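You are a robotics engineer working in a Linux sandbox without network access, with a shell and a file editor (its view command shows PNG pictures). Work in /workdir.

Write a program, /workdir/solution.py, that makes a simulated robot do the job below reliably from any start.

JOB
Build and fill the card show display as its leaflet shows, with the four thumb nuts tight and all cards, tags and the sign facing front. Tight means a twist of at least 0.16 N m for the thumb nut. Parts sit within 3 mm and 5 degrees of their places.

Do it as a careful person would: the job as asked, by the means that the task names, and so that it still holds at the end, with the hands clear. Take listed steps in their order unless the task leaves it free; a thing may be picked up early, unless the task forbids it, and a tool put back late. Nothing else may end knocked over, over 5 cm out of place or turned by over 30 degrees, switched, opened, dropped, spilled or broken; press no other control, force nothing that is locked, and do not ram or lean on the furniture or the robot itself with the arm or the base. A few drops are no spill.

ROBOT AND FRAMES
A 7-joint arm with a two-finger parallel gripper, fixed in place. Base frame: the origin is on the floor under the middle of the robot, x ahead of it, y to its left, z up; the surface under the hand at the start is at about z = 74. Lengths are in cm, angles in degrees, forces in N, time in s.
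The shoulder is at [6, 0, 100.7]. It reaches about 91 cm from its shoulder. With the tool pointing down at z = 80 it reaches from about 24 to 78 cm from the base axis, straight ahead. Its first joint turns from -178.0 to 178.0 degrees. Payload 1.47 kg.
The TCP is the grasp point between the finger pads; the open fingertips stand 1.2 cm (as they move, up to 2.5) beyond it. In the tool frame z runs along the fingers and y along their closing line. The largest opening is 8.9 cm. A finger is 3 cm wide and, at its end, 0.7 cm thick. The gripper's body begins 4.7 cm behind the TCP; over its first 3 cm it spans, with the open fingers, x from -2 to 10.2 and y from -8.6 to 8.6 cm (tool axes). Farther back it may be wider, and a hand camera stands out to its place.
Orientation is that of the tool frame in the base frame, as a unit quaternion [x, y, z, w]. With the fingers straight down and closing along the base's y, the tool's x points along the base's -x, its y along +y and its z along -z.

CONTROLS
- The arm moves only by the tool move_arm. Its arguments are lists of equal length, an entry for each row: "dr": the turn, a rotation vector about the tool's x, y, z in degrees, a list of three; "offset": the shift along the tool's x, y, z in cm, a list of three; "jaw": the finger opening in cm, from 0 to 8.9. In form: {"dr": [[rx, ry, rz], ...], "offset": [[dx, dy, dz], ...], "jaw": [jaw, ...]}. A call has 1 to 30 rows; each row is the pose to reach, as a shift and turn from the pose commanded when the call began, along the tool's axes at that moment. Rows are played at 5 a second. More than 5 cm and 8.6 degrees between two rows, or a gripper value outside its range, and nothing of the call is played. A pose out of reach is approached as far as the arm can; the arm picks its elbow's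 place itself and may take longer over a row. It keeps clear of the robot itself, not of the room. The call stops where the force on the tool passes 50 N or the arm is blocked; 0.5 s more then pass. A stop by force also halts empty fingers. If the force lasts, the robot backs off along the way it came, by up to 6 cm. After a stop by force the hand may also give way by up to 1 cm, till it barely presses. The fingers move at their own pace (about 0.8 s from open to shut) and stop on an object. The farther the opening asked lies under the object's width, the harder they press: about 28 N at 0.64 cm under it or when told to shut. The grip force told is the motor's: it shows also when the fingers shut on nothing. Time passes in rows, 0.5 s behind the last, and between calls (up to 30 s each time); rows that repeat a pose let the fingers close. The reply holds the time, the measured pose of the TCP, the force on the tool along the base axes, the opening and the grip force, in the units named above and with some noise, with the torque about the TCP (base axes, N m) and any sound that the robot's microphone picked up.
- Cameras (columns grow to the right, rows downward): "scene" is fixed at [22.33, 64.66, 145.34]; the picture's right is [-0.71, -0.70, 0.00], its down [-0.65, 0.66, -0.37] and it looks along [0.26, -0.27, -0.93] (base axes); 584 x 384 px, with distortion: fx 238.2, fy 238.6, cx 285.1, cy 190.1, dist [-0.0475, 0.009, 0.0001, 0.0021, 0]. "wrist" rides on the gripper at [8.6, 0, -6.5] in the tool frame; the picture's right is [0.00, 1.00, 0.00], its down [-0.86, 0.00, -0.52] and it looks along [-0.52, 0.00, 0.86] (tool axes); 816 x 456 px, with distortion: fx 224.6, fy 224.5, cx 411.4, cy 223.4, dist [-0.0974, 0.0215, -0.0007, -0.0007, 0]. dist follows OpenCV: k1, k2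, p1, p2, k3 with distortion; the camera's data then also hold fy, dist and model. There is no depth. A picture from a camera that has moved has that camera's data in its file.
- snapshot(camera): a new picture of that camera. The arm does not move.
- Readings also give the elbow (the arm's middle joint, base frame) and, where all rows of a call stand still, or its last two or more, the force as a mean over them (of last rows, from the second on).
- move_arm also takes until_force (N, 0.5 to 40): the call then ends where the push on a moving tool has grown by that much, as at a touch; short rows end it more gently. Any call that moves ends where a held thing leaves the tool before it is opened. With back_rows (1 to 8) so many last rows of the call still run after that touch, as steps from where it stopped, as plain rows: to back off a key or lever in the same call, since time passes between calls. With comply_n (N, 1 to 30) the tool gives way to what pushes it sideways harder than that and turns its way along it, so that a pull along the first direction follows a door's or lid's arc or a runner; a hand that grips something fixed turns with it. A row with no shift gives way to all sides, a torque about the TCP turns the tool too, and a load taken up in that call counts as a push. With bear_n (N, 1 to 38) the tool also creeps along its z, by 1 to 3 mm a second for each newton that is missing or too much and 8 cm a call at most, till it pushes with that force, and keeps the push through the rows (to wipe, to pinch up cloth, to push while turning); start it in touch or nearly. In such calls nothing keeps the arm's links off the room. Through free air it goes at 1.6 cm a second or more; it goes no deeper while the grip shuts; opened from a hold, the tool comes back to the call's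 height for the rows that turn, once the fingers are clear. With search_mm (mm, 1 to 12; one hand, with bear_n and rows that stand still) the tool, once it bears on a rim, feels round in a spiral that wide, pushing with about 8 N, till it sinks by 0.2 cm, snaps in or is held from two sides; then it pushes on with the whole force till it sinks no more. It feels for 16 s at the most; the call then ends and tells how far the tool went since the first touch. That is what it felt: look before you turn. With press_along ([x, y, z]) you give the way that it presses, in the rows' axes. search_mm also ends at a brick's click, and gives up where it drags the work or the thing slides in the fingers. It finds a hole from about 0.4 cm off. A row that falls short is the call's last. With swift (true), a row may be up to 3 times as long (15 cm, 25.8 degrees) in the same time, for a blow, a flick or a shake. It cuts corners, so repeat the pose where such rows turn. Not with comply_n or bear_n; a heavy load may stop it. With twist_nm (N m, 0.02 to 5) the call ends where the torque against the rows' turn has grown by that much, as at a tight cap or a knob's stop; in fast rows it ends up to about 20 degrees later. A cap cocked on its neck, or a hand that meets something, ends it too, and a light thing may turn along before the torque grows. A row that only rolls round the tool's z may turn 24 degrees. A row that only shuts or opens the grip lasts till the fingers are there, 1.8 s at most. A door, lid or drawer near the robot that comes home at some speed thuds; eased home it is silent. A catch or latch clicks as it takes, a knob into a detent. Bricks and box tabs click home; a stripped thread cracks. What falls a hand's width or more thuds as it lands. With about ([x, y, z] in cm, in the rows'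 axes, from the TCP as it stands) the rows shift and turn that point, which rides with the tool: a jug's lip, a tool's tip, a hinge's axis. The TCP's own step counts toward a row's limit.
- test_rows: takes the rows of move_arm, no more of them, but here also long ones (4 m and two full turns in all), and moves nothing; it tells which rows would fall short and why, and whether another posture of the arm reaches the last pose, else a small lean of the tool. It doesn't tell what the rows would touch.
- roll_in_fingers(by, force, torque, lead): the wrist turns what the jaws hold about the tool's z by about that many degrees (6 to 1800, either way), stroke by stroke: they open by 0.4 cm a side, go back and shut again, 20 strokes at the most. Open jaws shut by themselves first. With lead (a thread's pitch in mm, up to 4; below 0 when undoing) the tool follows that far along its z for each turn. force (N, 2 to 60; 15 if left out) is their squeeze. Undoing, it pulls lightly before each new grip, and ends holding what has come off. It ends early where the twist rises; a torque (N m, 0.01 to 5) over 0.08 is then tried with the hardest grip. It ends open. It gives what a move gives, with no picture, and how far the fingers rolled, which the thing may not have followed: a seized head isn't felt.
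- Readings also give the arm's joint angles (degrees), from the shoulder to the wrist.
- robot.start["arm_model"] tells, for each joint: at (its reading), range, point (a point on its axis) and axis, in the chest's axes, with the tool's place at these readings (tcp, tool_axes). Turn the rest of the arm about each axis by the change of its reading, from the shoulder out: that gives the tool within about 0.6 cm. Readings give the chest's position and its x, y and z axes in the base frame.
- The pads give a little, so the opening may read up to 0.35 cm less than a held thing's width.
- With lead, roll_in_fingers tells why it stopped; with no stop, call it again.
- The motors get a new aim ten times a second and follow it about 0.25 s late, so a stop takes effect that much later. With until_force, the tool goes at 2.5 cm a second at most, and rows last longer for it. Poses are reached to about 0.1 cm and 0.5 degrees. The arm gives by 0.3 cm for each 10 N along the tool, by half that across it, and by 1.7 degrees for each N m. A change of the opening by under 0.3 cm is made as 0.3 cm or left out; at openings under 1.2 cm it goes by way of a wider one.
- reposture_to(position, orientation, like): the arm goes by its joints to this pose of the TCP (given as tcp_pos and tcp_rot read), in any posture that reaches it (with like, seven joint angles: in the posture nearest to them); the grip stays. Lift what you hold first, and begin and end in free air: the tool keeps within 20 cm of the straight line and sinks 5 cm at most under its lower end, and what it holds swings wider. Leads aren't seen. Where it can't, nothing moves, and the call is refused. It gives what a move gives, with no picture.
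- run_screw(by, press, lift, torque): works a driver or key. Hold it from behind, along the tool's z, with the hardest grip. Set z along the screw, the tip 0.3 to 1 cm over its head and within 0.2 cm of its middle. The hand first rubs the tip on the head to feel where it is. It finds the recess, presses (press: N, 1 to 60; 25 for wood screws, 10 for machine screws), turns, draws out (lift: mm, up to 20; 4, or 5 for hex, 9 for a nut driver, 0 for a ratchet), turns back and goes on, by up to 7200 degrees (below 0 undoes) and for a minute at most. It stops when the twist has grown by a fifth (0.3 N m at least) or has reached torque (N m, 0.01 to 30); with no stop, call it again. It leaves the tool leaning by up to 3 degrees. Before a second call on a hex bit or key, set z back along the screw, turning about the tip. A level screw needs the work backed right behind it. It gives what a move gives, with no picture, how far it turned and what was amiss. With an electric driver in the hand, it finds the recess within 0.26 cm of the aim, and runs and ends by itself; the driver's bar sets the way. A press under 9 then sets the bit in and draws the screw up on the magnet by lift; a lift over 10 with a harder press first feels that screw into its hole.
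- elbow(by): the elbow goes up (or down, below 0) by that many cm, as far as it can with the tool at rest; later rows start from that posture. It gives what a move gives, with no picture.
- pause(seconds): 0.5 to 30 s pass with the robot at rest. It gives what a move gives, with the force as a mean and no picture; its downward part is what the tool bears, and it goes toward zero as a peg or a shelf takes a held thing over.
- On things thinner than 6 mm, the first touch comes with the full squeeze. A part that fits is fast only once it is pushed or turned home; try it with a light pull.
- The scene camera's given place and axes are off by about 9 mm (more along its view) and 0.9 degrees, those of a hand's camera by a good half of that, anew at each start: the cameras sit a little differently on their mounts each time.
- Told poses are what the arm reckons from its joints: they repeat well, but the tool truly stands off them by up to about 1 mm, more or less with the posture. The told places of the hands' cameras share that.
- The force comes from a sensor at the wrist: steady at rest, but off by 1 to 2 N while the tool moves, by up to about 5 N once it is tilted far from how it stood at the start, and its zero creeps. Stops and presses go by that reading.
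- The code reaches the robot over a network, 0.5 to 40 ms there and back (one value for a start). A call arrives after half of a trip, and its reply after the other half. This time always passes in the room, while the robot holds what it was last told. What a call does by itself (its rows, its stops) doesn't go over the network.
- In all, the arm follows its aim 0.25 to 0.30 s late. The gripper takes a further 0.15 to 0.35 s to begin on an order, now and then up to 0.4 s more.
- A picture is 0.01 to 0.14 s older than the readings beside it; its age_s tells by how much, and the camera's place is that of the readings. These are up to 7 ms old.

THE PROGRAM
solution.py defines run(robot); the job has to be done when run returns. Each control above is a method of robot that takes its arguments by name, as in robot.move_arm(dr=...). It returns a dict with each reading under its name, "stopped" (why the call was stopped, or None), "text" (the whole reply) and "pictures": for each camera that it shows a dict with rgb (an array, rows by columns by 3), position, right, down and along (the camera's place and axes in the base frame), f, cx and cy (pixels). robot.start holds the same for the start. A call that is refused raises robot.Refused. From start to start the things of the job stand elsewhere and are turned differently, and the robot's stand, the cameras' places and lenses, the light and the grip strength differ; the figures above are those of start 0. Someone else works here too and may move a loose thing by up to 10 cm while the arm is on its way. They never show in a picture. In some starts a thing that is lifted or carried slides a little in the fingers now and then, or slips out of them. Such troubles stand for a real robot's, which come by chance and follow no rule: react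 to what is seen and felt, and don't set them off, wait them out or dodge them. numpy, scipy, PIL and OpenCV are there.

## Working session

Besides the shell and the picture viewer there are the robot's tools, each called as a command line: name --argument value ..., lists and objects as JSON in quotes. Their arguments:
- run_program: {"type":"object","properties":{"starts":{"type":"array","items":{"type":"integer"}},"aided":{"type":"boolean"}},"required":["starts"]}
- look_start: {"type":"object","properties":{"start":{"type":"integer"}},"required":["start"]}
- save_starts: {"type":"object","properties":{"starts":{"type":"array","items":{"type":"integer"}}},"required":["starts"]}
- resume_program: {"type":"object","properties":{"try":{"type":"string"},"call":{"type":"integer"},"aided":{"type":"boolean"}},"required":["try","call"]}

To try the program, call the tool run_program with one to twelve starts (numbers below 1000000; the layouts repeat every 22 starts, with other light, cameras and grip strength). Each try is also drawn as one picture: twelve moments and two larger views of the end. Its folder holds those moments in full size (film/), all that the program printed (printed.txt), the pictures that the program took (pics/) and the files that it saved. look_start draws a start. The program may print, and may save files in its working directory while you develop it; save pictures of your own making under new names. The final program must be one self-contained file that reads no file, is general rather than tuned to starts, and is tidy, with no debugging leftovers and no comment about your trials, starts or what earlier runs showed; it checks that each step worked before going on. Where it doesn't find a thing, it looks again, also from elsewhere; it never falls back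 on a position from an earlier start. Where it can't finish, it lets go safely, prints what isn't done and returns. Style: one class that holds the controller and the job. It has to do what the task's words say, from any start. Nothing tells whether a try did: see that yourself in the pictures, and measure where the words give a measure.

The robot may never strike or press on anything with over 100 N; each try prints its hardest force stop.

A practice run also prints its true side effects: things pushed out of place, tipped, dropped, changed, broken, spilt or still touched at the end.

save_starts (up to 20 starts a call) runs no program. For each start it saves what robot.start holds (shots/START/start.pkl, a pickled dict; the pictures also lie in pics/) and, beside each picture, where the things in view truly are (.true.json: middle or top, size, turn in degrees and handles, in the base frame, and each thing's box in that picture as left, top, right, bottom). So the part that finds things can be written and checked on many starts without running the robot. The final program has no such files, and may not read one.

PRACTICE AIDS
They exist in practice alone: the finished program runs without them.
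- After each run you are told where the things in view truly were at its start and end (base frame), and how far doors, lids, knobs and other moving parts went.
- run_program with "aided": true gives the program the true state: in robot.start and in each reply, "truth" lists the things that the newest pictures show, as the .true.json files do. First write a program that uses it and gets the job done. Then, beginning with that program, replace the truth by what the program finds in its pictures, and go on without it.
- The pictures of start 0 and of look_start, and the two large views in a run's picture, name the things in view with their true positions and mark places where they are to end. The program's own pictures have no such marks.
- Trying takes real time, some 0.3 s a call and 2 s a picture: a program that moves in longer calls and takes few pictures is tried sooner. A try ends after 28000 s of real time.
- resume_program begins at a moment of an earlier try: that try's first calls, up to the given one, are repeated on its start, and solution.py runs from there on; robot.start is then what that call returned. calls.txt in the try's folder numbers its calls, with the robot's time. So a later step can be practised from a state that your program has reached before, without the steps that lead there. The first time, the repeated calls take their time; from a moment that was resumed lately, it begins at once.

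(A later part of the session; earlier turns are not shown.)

```bash
cd /workdir; cat src/50_find.py src/55_lost.py
```

```text
    # ------------------------------------------------------------------ finding things

    def overhead(self, bearing, distance=50.0):
        return self.hand(self.around(bearing, distance, SURVEY_HEIGHT), bearing + 180.0, 25.0)

    def survey(self, shift=0.0):
        """Pictures of the whole table from above."""
        views = []
        for bearing in (25.0, 70.0, -20.0):
            self.travel(self.overhead(bearing + shift, 50.0 - abs(shift) / 3.0))
            views.append(self.look())
        return views

    def best_view(self, thing, views):
        return max(views, key=lambda view: len(self.seen_edges(thing, view)[0])
                   / norm(self.camera(view)[:3, 3] - thing.pose[:3, 3]))

    def stock(self, tray):
        """The parts that stand in a tray's holders."""
        holders = {"kit tray": [("side", SIDE_HOLDERS, 90.0)], "plinth": [], "card tray": [
            ("card", CARD_HOLDERS, 0.0), ("tag", TAG_HOLDERS, 0.0), ("sign", [SIGN_HOLDER], 0.0)]}
        return [self.new_thing(kind, tray.pose @ self.pose(x, y, TRAY_TOP, yaw))
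                for kind, places, yaw in holders[tray.kind] for x, y in places]

    def locate(self, whole, views, middle, radius):
        """The pose of the plinth or a tray with all it carries, or None."""
        found = []

        def weigh(pose):
            whole.pose = pose
            view = self.best_view(whole, views)
            self.settle(whole, [view], 0.9)
            found.append((self.fit(whole, [view], (0.5, 0.5, 0.5, 0.7, 0.7, 2.0)), len(found), whole.pose))

        others = [self.named[kind] for kind in STATIONS if kind in self.named and kind != whole.kind]
        for pose in self.spots(whole.shape, self.table, views, middle, radius, range(0, 360, 4), 0.4, 6):
            if all(norm(pose[:2, 3] - other.pose[:2, 3]) > 18.0 for other in others):
                weigh(pose)
                weigh(pose @ self.pose(yaw=180.0))
        if found and whole.kind == "card tray":
            likeliest = max(found)[2]
            for slots in (-2, -1, 1, 2):
                weigh(likeliest @ self.pose(y=4.6 * slots))
        self.log("station", whole.kind, np.sort([f[0] for f in found])[::-1][:5])
        if not found or max(found)[0] < (0.7 if len(whole.members) == 1 else 0.5):
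            return None
        return self.level(max(found)[2], self.table)

    def search(self, thing):
        """Finds a thing anew that isn't where it was, first close by and then farther out."""
        self.log("SEARCH", thing.name or thing.kind)
        point = thing.pose[:3, 3]
        for radius, distance, turns in ((14.0, 32.0, (-60.0, 60.0)), (30.0, 38.0, (0.0, 120.0, -120.0))):
            views = [self.view_of(point, distance, turn, 10.0) for turn in turns]
            if thing.kind in STATIONS:
                pose = self.locate(self.group(thing, self.carried(thing)), views, point, radius)
            else:
                thing.pose = self.shifted(thing.pose, -100.0 * Z)
                parts = self.loose_parts(thing.kind, views, point, radius, 1)
                thing.pose = self.shifted(thing.pose, 100.0 * Z)
                pose = parts[0].pose if parts else None
            if pose is not None:
                self.relocate(thing, pose)
                return
        raise RuntimeError(f"the {thing.name or thing.kind} can't be found")

    def level(self, pose, height):
        return self.pose(*pose[:2, 3], height, self.yaw_of(pose))

    def find_leaflet(self, views):
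        """The leaflet leans back behind the work; it matters as an obstacle."""
        trays = [self.named[kind].pose for kind in ("card tray", "kit tray")]
        middle, row = (trays[0][:3, 3] + trays[1][:3, 3]) / 2, trays[1][:3, 3] - trays[0][:3, 3]
        foot = self.pose(*middle, np.degrees(np.arctan2(row[1], row[0]))) @ self.pose(y=17.0)
        leaflet = self.new_thing("leaflet", foot @ self.pose(roll=-LEAFLET_LEAN))
        self.sweep(leaflet, views, (24.0, 14.0, 0, 0, 0, 24.0), (49, 29, 1, 1, 1, 17), foot, 2.5)
        foot = self.level(leaflet.pose, self.table)
        self.sweep(leaflet, views, (1.5, 1.5, 0, 0, 0, 3.0), (11, 11, 1, 1, 1, 7), foot)
        support = self.fit(leaflet, views, (1.0, 1.0, 0.3, 3.0, 0.3, 2.0), foot)
        self.log("leaflet", support, self.between(self.pose(*middle, self.yaw_of(trays[1])), leaflet.pose))
        return leaflet

    def vantage(self, point, distance, turn=0.0, tilt=20.0):
        """A free tool pose whose camera looks at point; with turn 0 it faces the robot."""
        tool = self.hand(point, self.bearing(self.pose(*point)) + 180.0 + turn, tilt)
        camera = tool @ self.mount
        tool = self.within_reach(self.shifted(tool, point - distance * camera[:3, 2] - camera[:3, 3]))
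        while self.distance(tool) < 26.0:
            tool = self.shifted(tool, 0.05 * (tool[:3, 3] - self.shoulder) * [1.0, 1.0, 0.0])
        while tool[2, 3] < SURVEY_HEIGHT and self.clearance([tool], self.jaw, self.load())[0] < 3.0:
            tool = self.within_reach(self.shifted(tool, Z))
        return tool

    def view_of(self, point, distance, turn=0.0, tilt=20.0):
        self.travel(self.vantage(point, distance, turn, tilt))
        return self.look()

    def sights(self, thing, count):
        """Pictures of a thing from some directions, all different, that show much of it."""
        point, options = self.carry(thing.pose, thing.shape.boxes.mean((0, 1))), []
        for turn, tilt in itertools.product(range(-135, 136, 15), (0.0, 25.0)):
            tool = self.vantage(point, 17.0 + SIZES[thing.kind][2] / 2, turn, tilt)
            view = SimpleNamespace(**{**vars(self.view), "told": tool @ self.mount, "tool": tool, "opening": self.jaw})
            sight = view.told[:3, 3] - point
            options.append((len(self.seen_edges(thing, view)[0]) / norm(sight), turn, sight / norm(sight), tool))
        chosen = []
        for option in sorted(options, key=lambda option: -option[0]):
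            if len(chosen) < count and all(norm(option[2] - other[2]) > 0.3 for other in chosen):
                chosen.append(option)
        views = []
        for *_, tool in sorted(chosen, key=lambda option: option[1]):
            self.travel(tool)
            views.append(self.look())
        return views

    def calibrate(self, overviews):
        """Finds how the camera sits on its mount, from views of the plinth from all sides."""
        plinth, spread = self.named["plinth"], (1.0, 1.0, 0.05, 0.1, 0.1, 2.0)
        for _ in range(3):
            views = [self.view_of(plinth.pose[:3, 3], *angle) for angle in (
                (24.0, -125.0, 15.0), (21.0, -45.0, 0.0), (27.0, 45.0, 32.0), (22.0, 125.0, 10.0))]
            self.mount_error = np.eye(4)
            self.settle(plinth, views[-1:], 1.5)
            plinth.pose = self.level(plinth.pose, self.table)
            self.fit(plinth, views, spread, radii=(12.0, 8.0, 5.0, 3.0, 2.0, 1.5), calibrate=True)
            self.fit(plinth, views + overviews, spread, radii=(4.0, 4.0, 3.0, 2.0, 1.5, 1.5), calibrate=True)
            supports = [self.support(plinth, [view]) for view in views + [self.best_view(plinth, overviews)]]
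            self.log("calibrate", np.array(supports), self.between(np.eye(4), self.mount_error), plinth.pose[:3, 3])
            if np.median(supports) > 0.75 and min(supports) > 0.5:
                self.table = plinth.pose[2, 3]
                for thing in self.standing(plinth):
                    thing.pose = self.shifted(thing.pose, (self.table - TABLE) * Z)
                return
            self.search(plinth)
            overviews = self.survey()
        raise RuntimeError("the camera can't be calibrated on the plinth")

    def loose_parts(self, kind, views, middle, radius, count):
        """The rails or nuts that lie about middle, best first, with their support."""
        shape, found = self.shapes[kind], []
        turns, cell = (range(0, 180, 3), 0.3) if kind == "rail" else ([0.0], 0.15)
        for foot in (self.table + TRAY_TOP, self.table):
            for pose in self.spots(shape, foot, views, middle, radius, turns, cell, 2 * count + 2):
                thing = self.new_thing(kind, pose)
                found.append((self.refit(thing, views, rough=True), len(found), thing))
        parts = []
        self.log("loose", kind, np.sort([f[0] for f in found])[::-1][:12])
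        for support, _, thing in sorted(found, reverse=True):
            others = parts + [t for t in self.standing() if t.kind == kind]
            if kind == "nut" and abs(thing.pose[2, 3] - self.ground(thing.pose)) > 0.4:
                continue
            if support > 0.55 and all(norm(thing.pose[:2, 3] - t.pose[:2, 3]) > 2.2 for t in others):
                parts.append(thing)
        return parts[:count]

    def ground(self, pose):
        """The height of the tray or the table under a pose."""
        for kind in ("kit tray", "card tray"):
            if (np.abs(self.between(self.named[kind].pose, pose)[:2]) < (12.0, 15.0)).all():
                return self.table + TRAY_TOP
        return self.table

    def refit(self, thing, views, rough=False):
        """Fits a standing thing anew; a loose rail may lie askew on the tray's rim."""
        if thing.kind == "rail" and thing.carrier is None:
            top = thing.pose @ self.pose(z=2.2)
            if rough:
                self.sweep(thing, views, (0.6, 0.6, 0.6, 0, 3.0, 2.0), (5, 7, 5, 1, 5, 5), top)
                self.sweep(thing, views, (0, 0.2, 0.2, 15.0, 0, 0), (1, 5, 5, 11, 1, 1), thing.pose @ self.pose(z=2.2))
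            return self.fit(thing, views, (0.4, 0.4, 0.3, 5.0, 1.5, 2.0) if rough else (0.3, 0.3, 0.1, 1.0, 0.3, 1.0),
                            radii=(3.0, 2.5, 1.5, 1.5))
        return self.settle(thing, views, 0.6 if rough else 0.3, 0.0 if thing.kind == "nut" else 2.0)

    def colour(self, thing, views):
        """The colour along a card's or a tag's top and upper rim."""
        length, thickness, height = SIZES[thing.kind]
        points = self.carry(thing.pose, np.array([(x * length, y * thickness, height - drop)
                                                  for x in np.linspace(-0.4, 0.4, 9)
                                                  for y, drop in ((0.0, 0.0), (-0.5, 0.2))]))
        return np.median(np.vstack([self.sample(view.image, self.project(view, points[None]))[0]
                                    for view in views]), axis=0)

    def take_stock(self, kind):
        """Looks at a tray from close by."""
        tray = self.named[kind]
        views = [self.view_of(tray.pose[:3, 3] + 3.0 * Z, 31.0, turn, 10.0) for turn in (-65.0, 65.0)]
        if not self.align(tray, views, 1.2):
            self.search(tray)
            return self.take_stock(kind)
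        return views

    def align(self, station, views, slack=0.45):
        """Refits the plinth or a tray with what stands firm on it; tells whether it is where it was."""
        self.relocate(station, self.level(station.pose, self.table))
        whole = self.group(station, [part for part in self.carried(station)
                                     if station.kind != "plinth" or part.kind in ("side", "rail", "nut")])
        self.settle(whole, views, slack, 2.0)
        support = self.fit(whole, views, (0.2, 0.2, 0.1, 0.1, 0.1, 1.0), radii=(1.5, 1.5))
        self.log("  align", station.name, support, self.support(whole, views, True), self.between(station.pose, whole.pose))
        if support > 0.45:
            self.relocate(station, whole.pose)
        return support > 0.45

    def explore(self):
        """Finds the plinth, the trays and every part."""
        self.unwind(25.0)
        for shift in (0.0, 20.0, -20.0):
            views = self.survey(shift)
            for kind in [kind for kind in STATIONS if kind not in self.named]:
                station = self.new_thing(kind, np.eye(4))
                station.pose = self.locate(self.group(station, self.stock(station)), views,
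                                           self.around(30.0, 28.0, 0.0), 72.0)
                if station.pose is not None:
                    self.add_thing(station, kind)
            if len(self.named) == 3:
                break
        else:
            raise RuntimeError("the plinth and the two trays weren't all found")
        for kind in ("card tray", "kit tray"):
            for part in self.stock(self.named[kind]):
                self.add_thing(part).carrier = self.named[kind]
        self.add_thing(self.find_leaflet(views))
        self.calibrate(views)
        self.name_by_colour(self.take_stock("card tray"))
        views = self.take_stock("kit tray")
        for kind, count in (("rail", 2), ("nut", 4)):
            for part in self.loose_parts(kind, views, self.named["kit tray"].pose[:3, 3], 24.0, count):
                self.add_thing(part)
                self.log(kind, self.support(part, views), self.between(self.named["kit tray"].pose, part.pose), part.pose[:3, 3])


    # ------------------------------------------------------------------ finding a part that fell

    def strange_edges(self, view):
        """A view's edge field without the edges of the hand and of the known things."""
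        keep = np.ones(view.image.shape[:2], np.float32)
        for thing in self.standing() + [self.fingers(view)]:
            _, pixels, normals, _ = self.seen_edges(thing, view)
            along = 4.0 * normals[:, ::-1] * [-1.0, 1.0]
            cv2.polylines(keep, list(np.rint(np.stack([pixels - along, pixels + along], 1)).astype(np.int32)),
                          False, 0.25, 2)
        return self.edge_field(view.image, view.faint, 0.5) * keep[..., None]

    def heights(self, points, cell=0.2):
        """The height of whatever is known to lie under each of some points."""
        low = points.reshape(-1, 3).min(0)[:2]
        cells = np.rint((points[..., :2] - low) / cell).astype(int)
        chart = np.full(cells.reshape(-1, 2).max(0)[::-1] + 1, self.table, np.float32)
        signs = np.array(list(itertools.product((-1.0, 1.0), repeat=3)))
        boxes = self.solids([(t.shape.boxes, t.pose) for t in self.standing() if t.kind != "leaflet"])
        corners = [middle + (signs * half) @ axes.T for middle, axes, half in zip(*boxes)]
        for box in sorted(corners, key=lambda box: box[:, 2].max()):
            outline = cv2.convexHull(np.rint((box[:, :2] - low) / cell).astype(np.int32))
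            cv2.fillConvexPoly(chart, outline, float(box[:, 2].max()))
        return chart[cells[..., 1], cells[..., 0]]

    def guesses(self, part, spread, count):
        """Random poses in which a part may have come to rest; most parts fall over their foot."""
        dice, middle = self.dice, self.weight_point(part)
        rolls = np.choose(dice.integers(4, size=count), [
            dice.normal(0.0, 12.0, count), dice.uniform(-180.0, 180.0, count),
            dice.normal(95.0, 15.0, count), dice.normal(-95.0, 15.0, count)])
        if part.kind in ("nut", "rail"):
            rolls = np.where(dice.random(count) < 0.7, dice.choice(LYING[part.kind], count), rolls)
        wild = dice.random((2, count)) < (1.0 if part.kind == "nut" else 0.25)
        yaws = self.yaw_of(part.pose) + np.where(wild[0], dice.uniform(-180.0, 180.0, count),
                                                 dice.normal(0.0, 6.0, count))
        pitches = dice.normal(0.0, 3.0, count) * (1.0 + 3.0 * wild[1]) * (part.kind != "nut")
        poses = np.tile(np.eye(4), (count, 1, 1))
        poses[:, :3, :3] = Rotation.from_euler("ZYX", np.c_[yaws, pitches, rolls], degrees=True).as_matrix()
        poses[:, :3, 3] = self.carry(part.pose, middle) - poses[:, :3, :3] @ middle
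        poses[:, :2, 3] += dice.normal(0.0, spread, (count, 2)) * dice.choice((0.3, 1.0), (count, 1))
        outline = part.shape.edges[::1 + len(part.shape.edges) // 50, :3]
        points = outline @ poses[:, :3, :3].transpose(0, 2, 1) + poses[:, None, :3, 3]
        sunk = (np.abs(rolls) < 12.0) * dice.uniform(-0.7, 1.3, count).clip(0.0, 1.0)
        poses[:, 2, 3] += (self.heights(points) - points[..., 2]).max(1) - sunk * HOLDER_DEPTH.get(part.kind, 0.0)
        return poses

    def likeness(self, part, poses, views, fields, samples):
        """How well each of many poses of a part meets the edge fields of some views."""
        edges = part.shape.edges[self.dice.permutation(len(part.shape.edges))[:samples]].astype(np.float32)
        scores = []
        for some in np.array_split(poses, 1 + len(poses) // 4000):
            turns = some[:, :3, :3].transpose(0, 2, 1)
            points, along = edges[:, :3] @ turns + some[:, None, :3, 3], edges[:, 3:6] @ turns
            found = total = 0.0
            for view, field in zip(views, fields):
                camera = self.camera(view)
                sight = (turns @ (camera[:3, 3] - some[:, :3, 3])[..., None])[..., 0]
                facing = np.maximum(*(sight @ edges[:, face].T for face in (slice(6, 9), slice(9, 12)))) > 0.0
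                local, run = (points - camera[:3, 3]) @ camera[:3, :3], along @ camera[:3, :3]
                u, v = (run[..., i] * local[..., 2] - local[..., i] * run[..., 2] for i in (0, 1))
                seen = self.sample(field, self.project(view, points))
                found += (facing * (seen[..., 0] * (v * v - u * u) - seen[..., 1] * 2 * u * v)
                          / (u * u + v * v + 1e-6)).sum(1)
                total += facing.sum(1)
            scores.append(found / np.maximum(total, 1))
        return np.concatenate(scores)

    def likely_poses(self, part, views, spread):
        """The best few of many guessed poses, each of which has climbed toward the pictures."""
        strange = [self.strange_edges(view) for view in views]
        poses = np.vstack([part.pose[None], self.guesses(part, spread, 60000)])
        middle, reach = self.pose(*self.weight_point(part)), max(SIZES[part.kind]) / 2
        for blur, keep, brood, step in ((3.0, 1500, 1, 0.0), (2.5, 600, 14, 0.35), (2.0, 250, 24, 0.25),
                                        (1.5, 100, 40, 0.15), (1.0, 50, 60, 0.1), (1.0, 50, 60, 0.05)):
            fields = [cv2.GaussianBlur(field, (0, 0), blur) for field in strange]
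            steps = self.dice.normal(0.0, step, (len(poses), brood, 6)) * np.repeat([1.0, 70.0 / reach], 3)
            steps[:, 0] = 0.0
            poses = poses[:, None] @ middle @ self.twists(steps.reshape(-1, 6)).reshape(-1, brood, 4, 4) @ inv(middle)
            scores = self.likeness(part, poses.reshape(-1, 4, 4), views, fields, 80 if step else 40).reshape(-1, brood)
            order = np.argsort(-scores.max(1))
            poses, scores = poses[order, scores.argmax(1)[order]], scores.max(1)[order]
            places = np.rint((poses @ middle)[:, :3, 3] / 0.5)
            kinds = np.c_[places, np.rint(3.0 * np.abs(poses[:, :3, 2]))]
            first = np.sort(np.unique(kinds, axis=0, return_index=True)[1])[:keep]
            poses, scores = poses[first], scores[first]
        return poses[:8], scores[:8]
```

```bash
cd /workdir; cat src/60_hand.py
```

```text
    # ------------------------------------------------------------------ grasps

    def grasps(self, kind):
        """Ways to hold a part: a cost, the tool's pose in the part's frame, the opening before."""
        length, thickness, height = SIZES[kind]
        tip, ways = self.fingertip(thickness), []
        if kind == "nut":
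            ways = [(4.0 * abs(x), self.hand((0.0, 0.0, 0.25 + tip), heading) @ self.pose(x))
                    for heading in range(0, 360, 15) for x in (0.0, 0.7, -0.7)]
        for heading, sign in ((0.0, 1.0), (180.0, -1.0)) * (kind != "nut"):
            if kind == "side":
                ways += [(abs(lean) / 5.0, self.hand((2.7, 0.0, 5.9), heading, sign * lean) @ self.pose(z=1.5 - tip))
                         for lean in (0, 10, -10, 20, -20)]
            elif kind == "rail":
                ways += [(abs(x) + 4.0 * (z > 1.0), self.hand((x, 0.0, z + tip), heading))
                         for x in (0.0, 1.5, -1.5, 3.0, -3.0) for z in (0.45, 1.4)]
            elif kind == "card":
                for lean in (0, 10, -10, 20, -20, 30, -30, 45, -45, 60, -60, 75, -75):
                    pads = self.hand((2.5 * np.sin(np.radians(lean)), 0.0, height - 1.6 - abs(lean) / 75.0),
                                     heading, sign * lean)
                    if sign * lean <= 10:
                        ways.append((abs(lean) / 6.0, pads @ self.pose(z=1.5 - tip)))
            else:
                for lean in (0, 10, -10, 20, -20, 30, -30):
                    low = GRIP_HEIGHT[kind] + 1.5 * abs(np.sin(np.radians(lean)))
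                    ways.append((abs(lean) / 4.0, self.hand((0.0, 0.0, low), heading, sign * lean)
                                 @ self.pose(z=-tip)))
        spares = ((0.0, 2.8), (2.0, 1.6)) if kind == "card" else ((0.0, 1.6), (2.0, 0.8))
        return [(cost + extra, grasp, max(1.8, thickness + spare))
                for cost, grasp in ways for extra, spare in spares]

    def strain(self, tool, part, opening):
        """How awkward it is to take or leave a part at a tool pose; infinite if it can't be."""
        stretch = max(self.stretch(self.shifted(tool, 2.5 * Z)), self.stretch(tool @ self.pose(z=-4.0)))
        if stretch > ARM_SPAN - 0.3:
            return np.inf
        shut = self.clearance([tool], SIZES[part.kind][1], but=[part])[0]
        gaps = self.clearance([tool, self.shifted(tool, 0.9 * Z)], opening, but=[part])
        angles = self.posture(tool)
        if min(shut, gaps[0]) < 0.1 or angles is None:
            return np.inf
        return (6.0 * max(0.0, 1.0 - gaps[1]) + max(0.0, abs(angles[6]) - 145.0) / 15.0
                + max(0.0, angles[3] - 140.0) / 4.0 + abs(angles[6]) / 200.0 + 0.7 * max(0.0, stretch - ARM_SPAN + 3.0))

    def seat_strain(self, tool, part):
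        """The strain of leaving a part; a nut's strokes should swing the camera past the robot."""
        strain = self.strain(tool, part, self.release_opening(part))
        return strain + (abs(self.wrist_roll(tool) + 90.0) / 10.0 if part.kind == "nut" else 0.0)

    def best_grasp(self, part, seats, start=None):
        """The cheapest grasp that takes a part to one of seats: cost, grasp and opening."""
        start = part.pose if start is None else start
        best = np.inf, None, None
        for cost, grasp, opening in sorted(self.grasps(part.kind), key=lambda way: way[0]):
            if cost < best[0]:
                cost += self.strain(start @ grasp, part, opening)
            if cost < best[0] and seats:
                cost += min(self.seat_strain(seat @ grasp, part) for seat in seats)
            if cost < best[0]:
                best = cost, grasp, opening
        return best

    @staticmethod
    def release_opening(part):
        return max(1.8, SIZES[part.kind][1] + 1.0)

    # ------------------------------------------------------------------ seats

    def stud(self, side, level):
        x, z = STUDS[level == "upper"]
        return self.carry(self.named[side + " side"].pose, np.array([x, 0.0, z]))

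    def seat(self, step):
        """The pose in which a step's part ends, from where its carriers are now."""
        name, kind, carrier, x, y = step
        base = self.named[carrier].pose
        if kind == "side":
            return base @ self.pose(x, y, PLINTH_TOP - ENTRY[kind], 90.0)
        if kind == "rail":
            left, right = (self.stud(side, name.split()[0]) for side in ("left", "right"))
            return self.pose(*(left + right) / 2, np.degrees(np.arctan2(*(right - left)[1::-1])))
        if kind == "nut":
            level, side, _ = name.split()
            return self.pose(*self.stud(side, level) + SIZES["rail"][2] * Z)
        return base @ self.pose(x, y, PLINTH_TOP - ENTRY[kind])

    def twins(self, kind, pose):
        """The poses that are as good as this one."""
        count = {"rail": 2, "nut": 24}.get(kind, 1)
        return [pose @ self.pose(yaw=360.0 * i / count) for i in range(count)]

    # ------------------------------------------------------------------ taking and setting down

    def update(self, thing, views, rough=False):
        """Refits a standing thing, with all it carries; tells whether it is where it was."""
        probe = self.probe(thing)
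        support = self.refit(probe, views, rough)
        moved = self.between(thing.pose, probe.pose)
        self.log("  update", thing.name or thing.kind, support, self.support(probe, views, True), moved)
        if support < 0.5 or self.support(probe, views, crosswise=True) < 0.35 or norm(moved[:2]) > 0.9:
            return False
        self.relocate(thing, probe.pose)
        return True

    def watch(self, view):
        """Refits the held rail in the fingers, where it may have slid."""
        probe = self.probe(self.held)
        probe.pose = view.tool @ self.grip
        self.sweep(probe, [view], (0.4, 0, 1.0, 0, 8.0, 0), (5, 1, 11, 1, 17, 1), blur=1.5)
        support = self.fit(probe, [view], (0.1, 0.05, 0.2, 0.2, 1.0, 0.2))
        self.log("  watch", support, self.support(probe, [view], True), self.between(view.tool @ self.grip, probe.pose), self.chk())
        if support > 0.5:
            self.grip = inv(view.tool) @ probe.pose

    def approach(self, part, seats):
        """Brings the open hand over a part and makes sure of its place; gives the grasp."""
        for _ in range(3):
            _, grasp, opening = self.best_grasp(part, seats)
            if grasp is None:
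                raise RuntimeError("it can't be grasped where it is")
            self.log("pick", part.name, grasp[:3, 3], np.degrees(np.arcsin(-grasp[0, 2])), opening)
            self.jaw = opening
            back = part.shape.boxes[:, 1, 2].max() - grasp[2, 3] + 5.5
            self.travel(self.within_reach(part.pose @ grasp @ self.pose(z=-back)))
            view = self.look()
            if part.carrier is None:
                if self.update(part, [view], rough=True):
                    return grasp
                self.search(part)
            elif self.align(self.station_of(part), [view]):
                self.log("  own", self.support(part, [view]))
                return grasp
            else:
                self.search(self.station_of(part))
        raise RuntimeError("it isn't where it is seen")

    def station_of(self, thing):
        return thing if thing.carrier is None else self.station_of(thing.carrier)

    def pick(self, part, seats):
        grasp = self.approach(part, seats)
        goal, thickness = part.pose @ grasp, SIZES[part.kind][1]
        self.travel(goal @ self.pose(z=-(SIZES[part.kind][2] - grasp[2, 3] + 3.3)))
        if self.move(goal, 0.4, until_force=6.0):
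            raise RuntimeError("the fingers met something")
        self.home_in(goal)
        self.set_jaw(0.0)
        self.log("  gripped", self.opening(), *self.fm(), self.between(goal, self.tool()), np.array(self.now["joint angles"]))
        if not 0.9 * thickness - 0.08 < self.opening() < thickness + 0.15:
            raise RuntimeError("the fingers missed it")
        if part.carrier is not None and not part.slots:
            part.slots = [(part.carrier, inv(part.carrier.pose) @ part.pose)]
        slip = self.between(np.eye(4), inv(self.tool()) @ part.pose @ grasp) * [1.0, 0.0, 1.0, 0.0, 1.0, 0.0]
        self.held, self.grip, part.carrier = part, self.twists(slip) @ inv(grasp), None
        self.slide((HOLDER_DEPTH.get(part.kind, 0.5) + 0.8) * Z, 0.2, comply_n=2.0)
        self.log("  lifted", self.opening(), *self.fm(), self.chk())

    def above(self, seat, height, x=0.0, y=0.0):
        """The tool's pose that holds the part over a seat, x along it and y across it."""
        across = seat[:3, 1]
        return self.shifted(seat, x * np.cross(across, Z) + y * across + height * Z) @ inv(self.grip)

    def height_over(self, seat):
        return (self.tool() @ self.grip - seat)[2, 3]

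    def hover(self, seat, carrier, entry):
        """Brings the held part over seat(), as seen from there; gives that seat."""
        part, station = self.held, self.station_of(carrier)
        twin = min(self.twins(part.kind, np.eye(4)),
                   key=lambda twin: self.seat_strain(seat() @ twin @ inv(self.grip), part))
        for _ in range(3):
            self.travel(self.within_reach(self.above(seat() @ twin, entry + 8.0)))
            if self.align(station, [self.look()]):
                break
            self.search(station)
        else:
            raise RuntimeError(f"the {station.name} isn't where it is seen")
        self.travel(self.above(seat() @ twin, entry + (2.5 if part.kind in HOLDER_DEPTH else 1.8)))
        view = self.look()
        self.log("  held", self.chk())
        if part.kind == "rail":
            self.watch(view)
        self.align(station, [view], 0.15)
        if carrier.kind == "rail":
            self.update(carrier, [view])
        return seat() @ twin

    def corners(self, part):
        length, _, height = SIZES[part.kind]
        return np.array([(x, 0.0, z) for x in (-length / 2, length / 2) for z in (0.0, height)])

    @staticmethod
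    def weight_point(part):
        return np.array([0.8, 0.0, 2.9]) if part.kind == "side" else SIZES[part.kind][2] / 2 * Z

    def touch_rim(self, seat, rim, pitch, gap):
        """Touches down beside the slot with the held part pitched; gives its supposed pose then."""
        pose = seat @ self.pose(pitch=pitch)
        lowest = self.carry(pose, self.corners(self.held))[:, 2].min()
        self.move(self.above(pose, rim + gap - lowest, y=RIM_ASIDE[self.held.kind]), 1.0)
        if not self.slide(-(gap + 0.8 + abs(pitch) / 5.0) * Z, 0.08, until_force=3.0):
            raise RuntimeError("the slot's rim isn't felt")
        touch = self.tool() @ self.grip
        self.slide((0.5 + abs(pitch) / 5.0) * Z, 0.5)
        return touch

    def feel_foot(self, seat, entry, gap, thorough):
        """Feels how far the held part has slid and swung in the fingers, by its foot's corners."""
        corners, pitches = self.corners(self.held), np.arange(-6.0, 6.1, 0.25)
        rim = self.carry(seat, corners)[:, 2].min() + entry
        weight = self.weight_point(self.held)
        swings = [self.pose(*weight, pitch=pitch) @ self.pose(*-weight) for pitch in pitches]
        for _ in range(5):
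            touches, pitch = [self.touch_rim(seat, rim, 0.0, gap)], 0.0
            slid = self.carry(touches[0], corners)[:, 2].min() - rim
            self.log("  rim", slid, self.chk())
            if self.held.kind != "nut" and (thorough or slid > 0.12):
                touches += [self.touch_rim(seat, rim + slid, pitch, 0.7) for pitch in (6.0, -6.0)]
                lowest = np.array([[self.carry(touch @ swing, corners)[:, 2].min() for touch in touches]
                                   for swing in swings])
                best = np.argmin(lowest.std(1) + 0.002 * np.abs(pitches))
                self.grip, slid, pitch = self.grip @ swings[best], lowest[best].mean() - rim, pitches[best]
                self.log("  swung", pitch, lowest[best] - rim)
            self.grip = inv(self.tool()) @ self.shifted(self.tool() @ self.grip, -slid * Z)
            self.log("  felt", self.chk())
            if abs(pitch) < 3.0:
                return
            gap, thorough = 1.0, True

    def tap_in(self, seat, entry, taps, home):
        """Taps the held part round its seat till it goes in, and pushes it down to home."""
        jams = 0
        for x, y in taps:
            self.home_in(self.above(seat, entry + 0.35, x, y), 0.07, 0.25 if self.held.kind == "rail" else 0.35)
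            self.slide(-0.9 * Z, 0.05, until_force=4.5)
            self.log("  tap", np.array([x, y]), self.height_over(seat) - entry)
            if self.height_over(seat) < entry - 0.13:
                self.slide(-(self.height_over(seat) + 0.5) * Z, 0.1, until_force=6.5, comply_n=2.0)
                self.log("  home", self.between(seat, self.tool() @ self.grip), *self.fm())
                if self.height_over(seat) < home:
                    return True
            depth = entry - self.height_over(seat)
            self.slide(max(0.3, depth + 0.35) * Z, 0.2, comply_n=2.0)
            jams += depth > 0.4
            if jams == 2 or depth < -0.2:
                break
        return False

    def slot_in(self, seat, entry):
        """Stands the held side, card, tag or sign in its slot."""
        for attempt, count in enumerate((9, 25, 25, len(TAPS))):
            self.feel_foot(seat, entry, 1.0 if attempt else 2.5, attempt > 0)
            if self.tap_in(seat, entry, TAPS[:count], 0.25):
                return
        raise RuntimeError("it doesn't go into its slot")

    def start_nut(self, seat):
        """Sets the held nut on the first turn of its stud."""
        self.feel_foot(seat, ENTRY["nut"], 1.5, False)
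        if not self.tap_in(seat, ENTRY["nut"], TAPS[:9], NUT_START + 0.22):
            self.home_in(self.above(seat, ENTRY["nut"] + 0.3))
            self.rows(np.zeros((3, 6)), bear_n=8.0, search_mm=4.0)
            self.log("  search", self.between(seat, self.tool() @ self.grip))
            if self.height_over(seat) > NUT_START + 0.25:
                raise RuntimeError("it doesn't go onto its stud")

    def tighten(self, nut):
        """Rolls a started nut down its stud, and makes sure that it takes the twist."""
        self.jaw = SIZES["nut"][1] + 1.2
        goal = min((self.hand(nut.pose[:3, 3] + (0.85 + self.fingertip(2.4)) * Z, heading)
                    for heading in range(0, 360, 15)), key=lambda tool: self.seat_strain(tool, nut))
        self.travel(self.shifted(goal, 3.5 * Z))
        if self.move(goal, 0.5, until_force=6.0):
            raise RuntimeError("the fingers met something")
        self.home_in(goal)
        for _ in range(6):
            reply = self.call("roll_in_fingers", by=1800.0, force=15.0, torque=NUT_TWIST, lead=1.0)
            self.log("  roll", reply["text"].split("]]")[-1].split("\n"), self.between(nut.pose, self.tool()))
            if reply["stopped"]:
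                self.set_jaw(0.0)
                nut.loose = not self.move(self.aim @ self.pose(yaw=12.0), twist_nm=0.18)
                self.log("  tight", not nut.loose, *self.fm())
                self.set_jaw(SIZES["nut"][1] + 1.0)
                if not nut.loose:
                    return self.release(nut)
        raise RuntimeError("it doesn't get tight")

    def release(self, part):
        """Opens a little first, so that the fingers steady the part, and draws the hand back."""
        self.held = None
        if part.kind in HOLDER_DEPTH:
            self.set_jaw(SIZES[part.kind][1] + 0.3)
            self.call("pause", seconds=0.5)
        self.set_jaw(self.release_opening(part))
        self.move(self.within_reach(self.aim @ self.pose(z=-7.0 if part.kind == "side" else -4.0)), 1.0)

    # ------------------------------------------------------------------ standing parts steady

    @staticmethod
    def sway(part, lean, height):
        """How far back a flat part is at some height when it leans on its slot's rim."""
        return np.sign(lean) * PLAY / 2 + (height - ENTRY[part.kind]) * np.tan(np.radians(lean))

    def nudge(self, part, tool, lean):
        """The tool's pose, shifted across a flat part so that one finger pushes it to this lean."""
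        _, thickness, height = SIZES[part.kind]
        local, opening, way = inv(part.pose) @ tool, self.release_opening(part), np.sign(lean)
        pad = self.carry(local, np.array([
            (x, -way * np.sign(local[1, 1]) * opening / 2, self.fingertip(opening) - back)
            for x in (-1.4, 1.4) for back in np.linspace(0.1, 3.0, 30)]))
        pad = pad[pad[:, 2] < height]
        gaps = way * (self.sway(part, lean, pad[:, 2]) - pad[:, 1]) - thickness / 2
        return self.shifted(tool, way * gaps.min() * part.pose[:3, 1])

    def straddle(self, part):
        """A free tool pose with the fingertips on both sides of a flat part's top."""
        opening, height = self.release_opening(part), SIZES[part.kind][2]
        options = []
        for heading, roll, tilt in itertools.product((0.0, 180.0), (0, 15, 25, 32, 40, -15, -25, -32, -40),
                                                     (0, 10, -10, 20, -20)):
            tips = self.pose(roll=roll) @ self.hand((0.0, 0.0, 0.0), heading, tilt)
            tips[2, 3] = height - 0.65 - opening / 2 * abs(tips[2, 1]) + 1.3 * abs(tips[2, 0])
            options.append((abs(roll) / 4.0 + abs(tilt) / 4.0,
                            part.pose @ tips @ self.pose(z=-self.fingertip(opening))))
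        best = np.inf, None
        for cost, tool in sorted(options, key=lambda option: option[0]):
            if cost < best[0]:
                cost += self.strain(tool, part, opening)
            if cost < best[0]:
                way = [self.nudge(part, tool, lean) for lean in self.leans(part)] + [tool @ self.pose(z=-3.0)]
                if self.clearance(way, opening, but=[part]).min() > 0.25:
                    best = cost, tool
        if best[1] is None:
            raise RuntimeError("it leans and can't be reached")
        return best[1]

    @staticmethod
    def full_lean(part):
        return np.degrees(PLAY / ENTRY[part.kind])

    def leans(self, part):
        return self.full_lean(part) * np.array([-0.75, 0.27])

    def steady(self, part, top):
        """Leaves a flat part, whose top stands off by top, resting lightly on its slot's back rim.

        Bolt upright it only balances on its thin foot, and the least jolt would tip it as far as
        the slot lets it. A push to the front levers its foot to the back; then it is pushed back.
        """
        tool = self.straddle(part)
        tool = (self.nudge(part, tool, 0.01) + self.nudge(part, tool, -0.01)) / 2
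        start = self.shifted(tool, top * part.pose[:3, 1])
        self.jaw = self.release_opening(part)
        self.travel(self.within_reach(start @ self.pose(z=-3.0)))
        if self.move(start, 0.5, until_force=4.0):
            raise RuntimeError("the fingers met something")
        for lean in self.leans(part):
            goal = self.nudge(part, tool, lean)
            self.move(goal, 0.15, until_force=4.0)
            self.log("  nudge", lean, self.between(goal, self.tool())[:3], self.chk(part))
        self.move(self.shifted(tool, self.sway(part, lean, SIZES[part.kind][2]) * part.pose[:3, 1]), 0.3)
        self.move(self.within_reach(self.aim @ self.pose(z=-4.0)), 1.0)

    def stance(self, part, views):
        """How far back the top of a part in its seat stands off, or None if it isn't seen there."""
        self.align(self.station_of(part), views, 0.3)
        pivot, found = part.pose @ self.pose(z=ENTRY[part.kind] / 2), []
        for lean in np.linspace(-1.0, 1.0, 13) if part.kind in FLAT else [0.0]:
            probe = self.probe(part)
            probe.pose = pivot @ self.pose(roll=lean * self.full_lean(part)) @ inv(pivot) @ part.pose
            if part.kind not in FLAT:
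                self.sweep(probe, views, (0, 0, 0.3, 0, 0, 0), (1, 1, 5, 1, 1, 1))
            support = self.fit(probe, views, (0.1, 0.05, 0.15, 0.1 + 0.9 * (part.kind in FLAT), 0.3, 0.5), pivot)
            found.append((support, self.between(part.pose, probe.pose @ self.pose(z=SIZES[part.kind][2]))[1]))
        support, top = max(found)
        self.log("  stance", part.name, support, top, self.chk(part))
        return top if support > 0.5 else None

    def over(self, part):
        """A free tool pose just above a part, with the camera in line with it, or None."""
        tools = [part.pose @ self.hand((0.0, 0.0, part.shape.boxes[:, 1, 2].max() + height), heading)
                 for heading in (0.0, 180.0) for height in (5.5, 7.5)]
        tools = [tool for tool in map(self.within_reach, tools) if self.clearance([tool], self.jaw)[0] > 1.2]
        return min(tools, default=None, key=lambda tool: self.strain(tool, part, self.jaw) + tool[2, 3] / 2.0
                   + norm(self.between(self.aim, tool)[3:]) / 60.0)

    def inspect(self, part):
        """Makes sure that a part sits in its seat, and sets it right where it leans."""
        for _ in range(5):
            tool, top = self.over(part), None
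            if tool is not None:
                self.travel(tool)
                top = self.stance(part, [self.look()])
            if top is None:
                top = self.stance(part, self.sights(part, 3))
            if top is None:
                self.lost = self.named.pop(part.name)
                raise RuntimeError("it isn't seen in its place")
            if part.kind not in FLAT:
                return
            if not part.loose and abs(top) < self.sway(part, LEAN_LIMIT[part.kind], SIZES[part.kind][2]):
                return
            part.loose = False
            self.steady(part, top)
        raise RuntimeError("it doesn't stay upright")

    # ------------------------------------------------------------------ the job

    def place(self, step):
        name, kind = step[:2]
        part, carrier = self.held, self.named[step[2]]
        seat = self.hover(lambda: self.seat(step), carrier, ENTRY[kind])
        if kind == "nut":
            self.start_nut(seat)
        elif kind != "rail":
            part.slots = part.slots[:1] + [(carrier, inv(carrier.pose) @ seat)]
            self.slot_in(seat, ENTRY[kind])
        elif not self.tap_in(seat, ENTRY[kind], TAPS[:25], 1.0):
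            raise RuntimeError("it doesn't go onto its studs")
        self.named[name], part.name, part.carrier, part.pose = part, name, carrier, self.seat(step)
        if kind in FLAT:
            foot = self.between(part.pose, self.tool() @ self.grip)[1]
            part.pose = part.pose @ self.pose(y=np.clip(0.0, foot - PLAY / 2, foot + PLAY / 2))
        part.loose = kind in FLAT + ("nut",)
        self.release(part)

    def park(self, card, seats):
        """Moves a card that can only be reached aslant to a nearer slot of its rack."""
        tray = self.named["card tray"]
        slots = [self.pose(x, y, TRAY_TOP) for x, y in CARD_HOLDERS]
        free = [slot for slot in slots
                if all(norm((tray.pose @ slot - t.pose)[:3, 3]) > 2.0 for t in self.standing())]
        slot = min(free, key=lambda slot: self.best_grasp(card, [tray.pose @ slot])[0]
                   + self.best_grasp(card, seats, tray.pose @ slot)[0])
        self.pick(card, [tray.pose @ slot])
        card.slots.append((tray, slot))
        seat = self.hover(lambda: tray.pose @ slot, tray, HOLDER_DEPTH["card"])
        self.slot_in(seat, HOLDER_DEPTH["card"])
        card.pose, card.carrier, card.slots = seat, tray, []
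        self.release(card)

    def name_by_colour(self, views):
        for kind in ("card", "tag"):
            parts = [t for t in self.things if t.kind == kind]
            names = [name for name in COLOURS if name.endswith(kind)]
            seen, known = np.array([self.colour(p, views) for p in parts]), np.array([COLOURS[n] for n in names])
            seen, known = (np.log(c + 20.0) - np.log(c + 20.0).mean(1, keepdims=True) for c in (seen, known))
            for i, j in zip(*linear_sum_assignment(norm(seen[:, None] - known[None], axis=2))):
                parts[i].name = names[j]
            self.log("colours", [p.name for p in parts])

    def fetch(self, step):
        name, kind = step[:2]
        if np.abs(self.now["joint angles"])[[2, 4]].max() > 60.0:
            self.unwind(self.bearing(self.tool()))
        seats = [] if kind == "nut" else self.twins(kind, self.seat(step))
        parts = [t for t in self.things if t.kind == kind and t.name in (None, name)]
        part = min(parts, key=lambda t: self.best_grasp(t, seats)[0])
        if kind == "card" and self.best_grasp(part, seats)[1] is None:
            self.park(part, seats)
        self.pick(part, seats)

    def attempt(self, step):
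        """Takes a step on from wherever it stands."""
        if self.lost is not None:
            self.find_lost()
        if step[0] not in self.named:
            if self.held is None:
                self.fetch(step)
            self.place(step)
        part = self.named[step[0]]
        if part.kind == "nut" and part.loose:
            self.tighten(part)
        self.inspect(part)

    def back_off(self):
        """Frees the hand after something went wrong."""
        if self.held is None and self.lost is None:
            self.set_jaw(min(OPEN, self.opening() + 1.2 * (self.jaw == 0.0)))
        self.move(self.within_reach(self.shifted(self.tool(), 4.0 * Z)), 1.0)

    def do(self, step):
        self.log("STEP", step[0])
        for tries_left in range(5, -1, -1):
            try:
                return self.attempt(step)
            except RuntimeError as trouble:
                self.log("RETRY", trouble, self.trouble())
                if not tries_left:
                    raise
                self.back_off()
```

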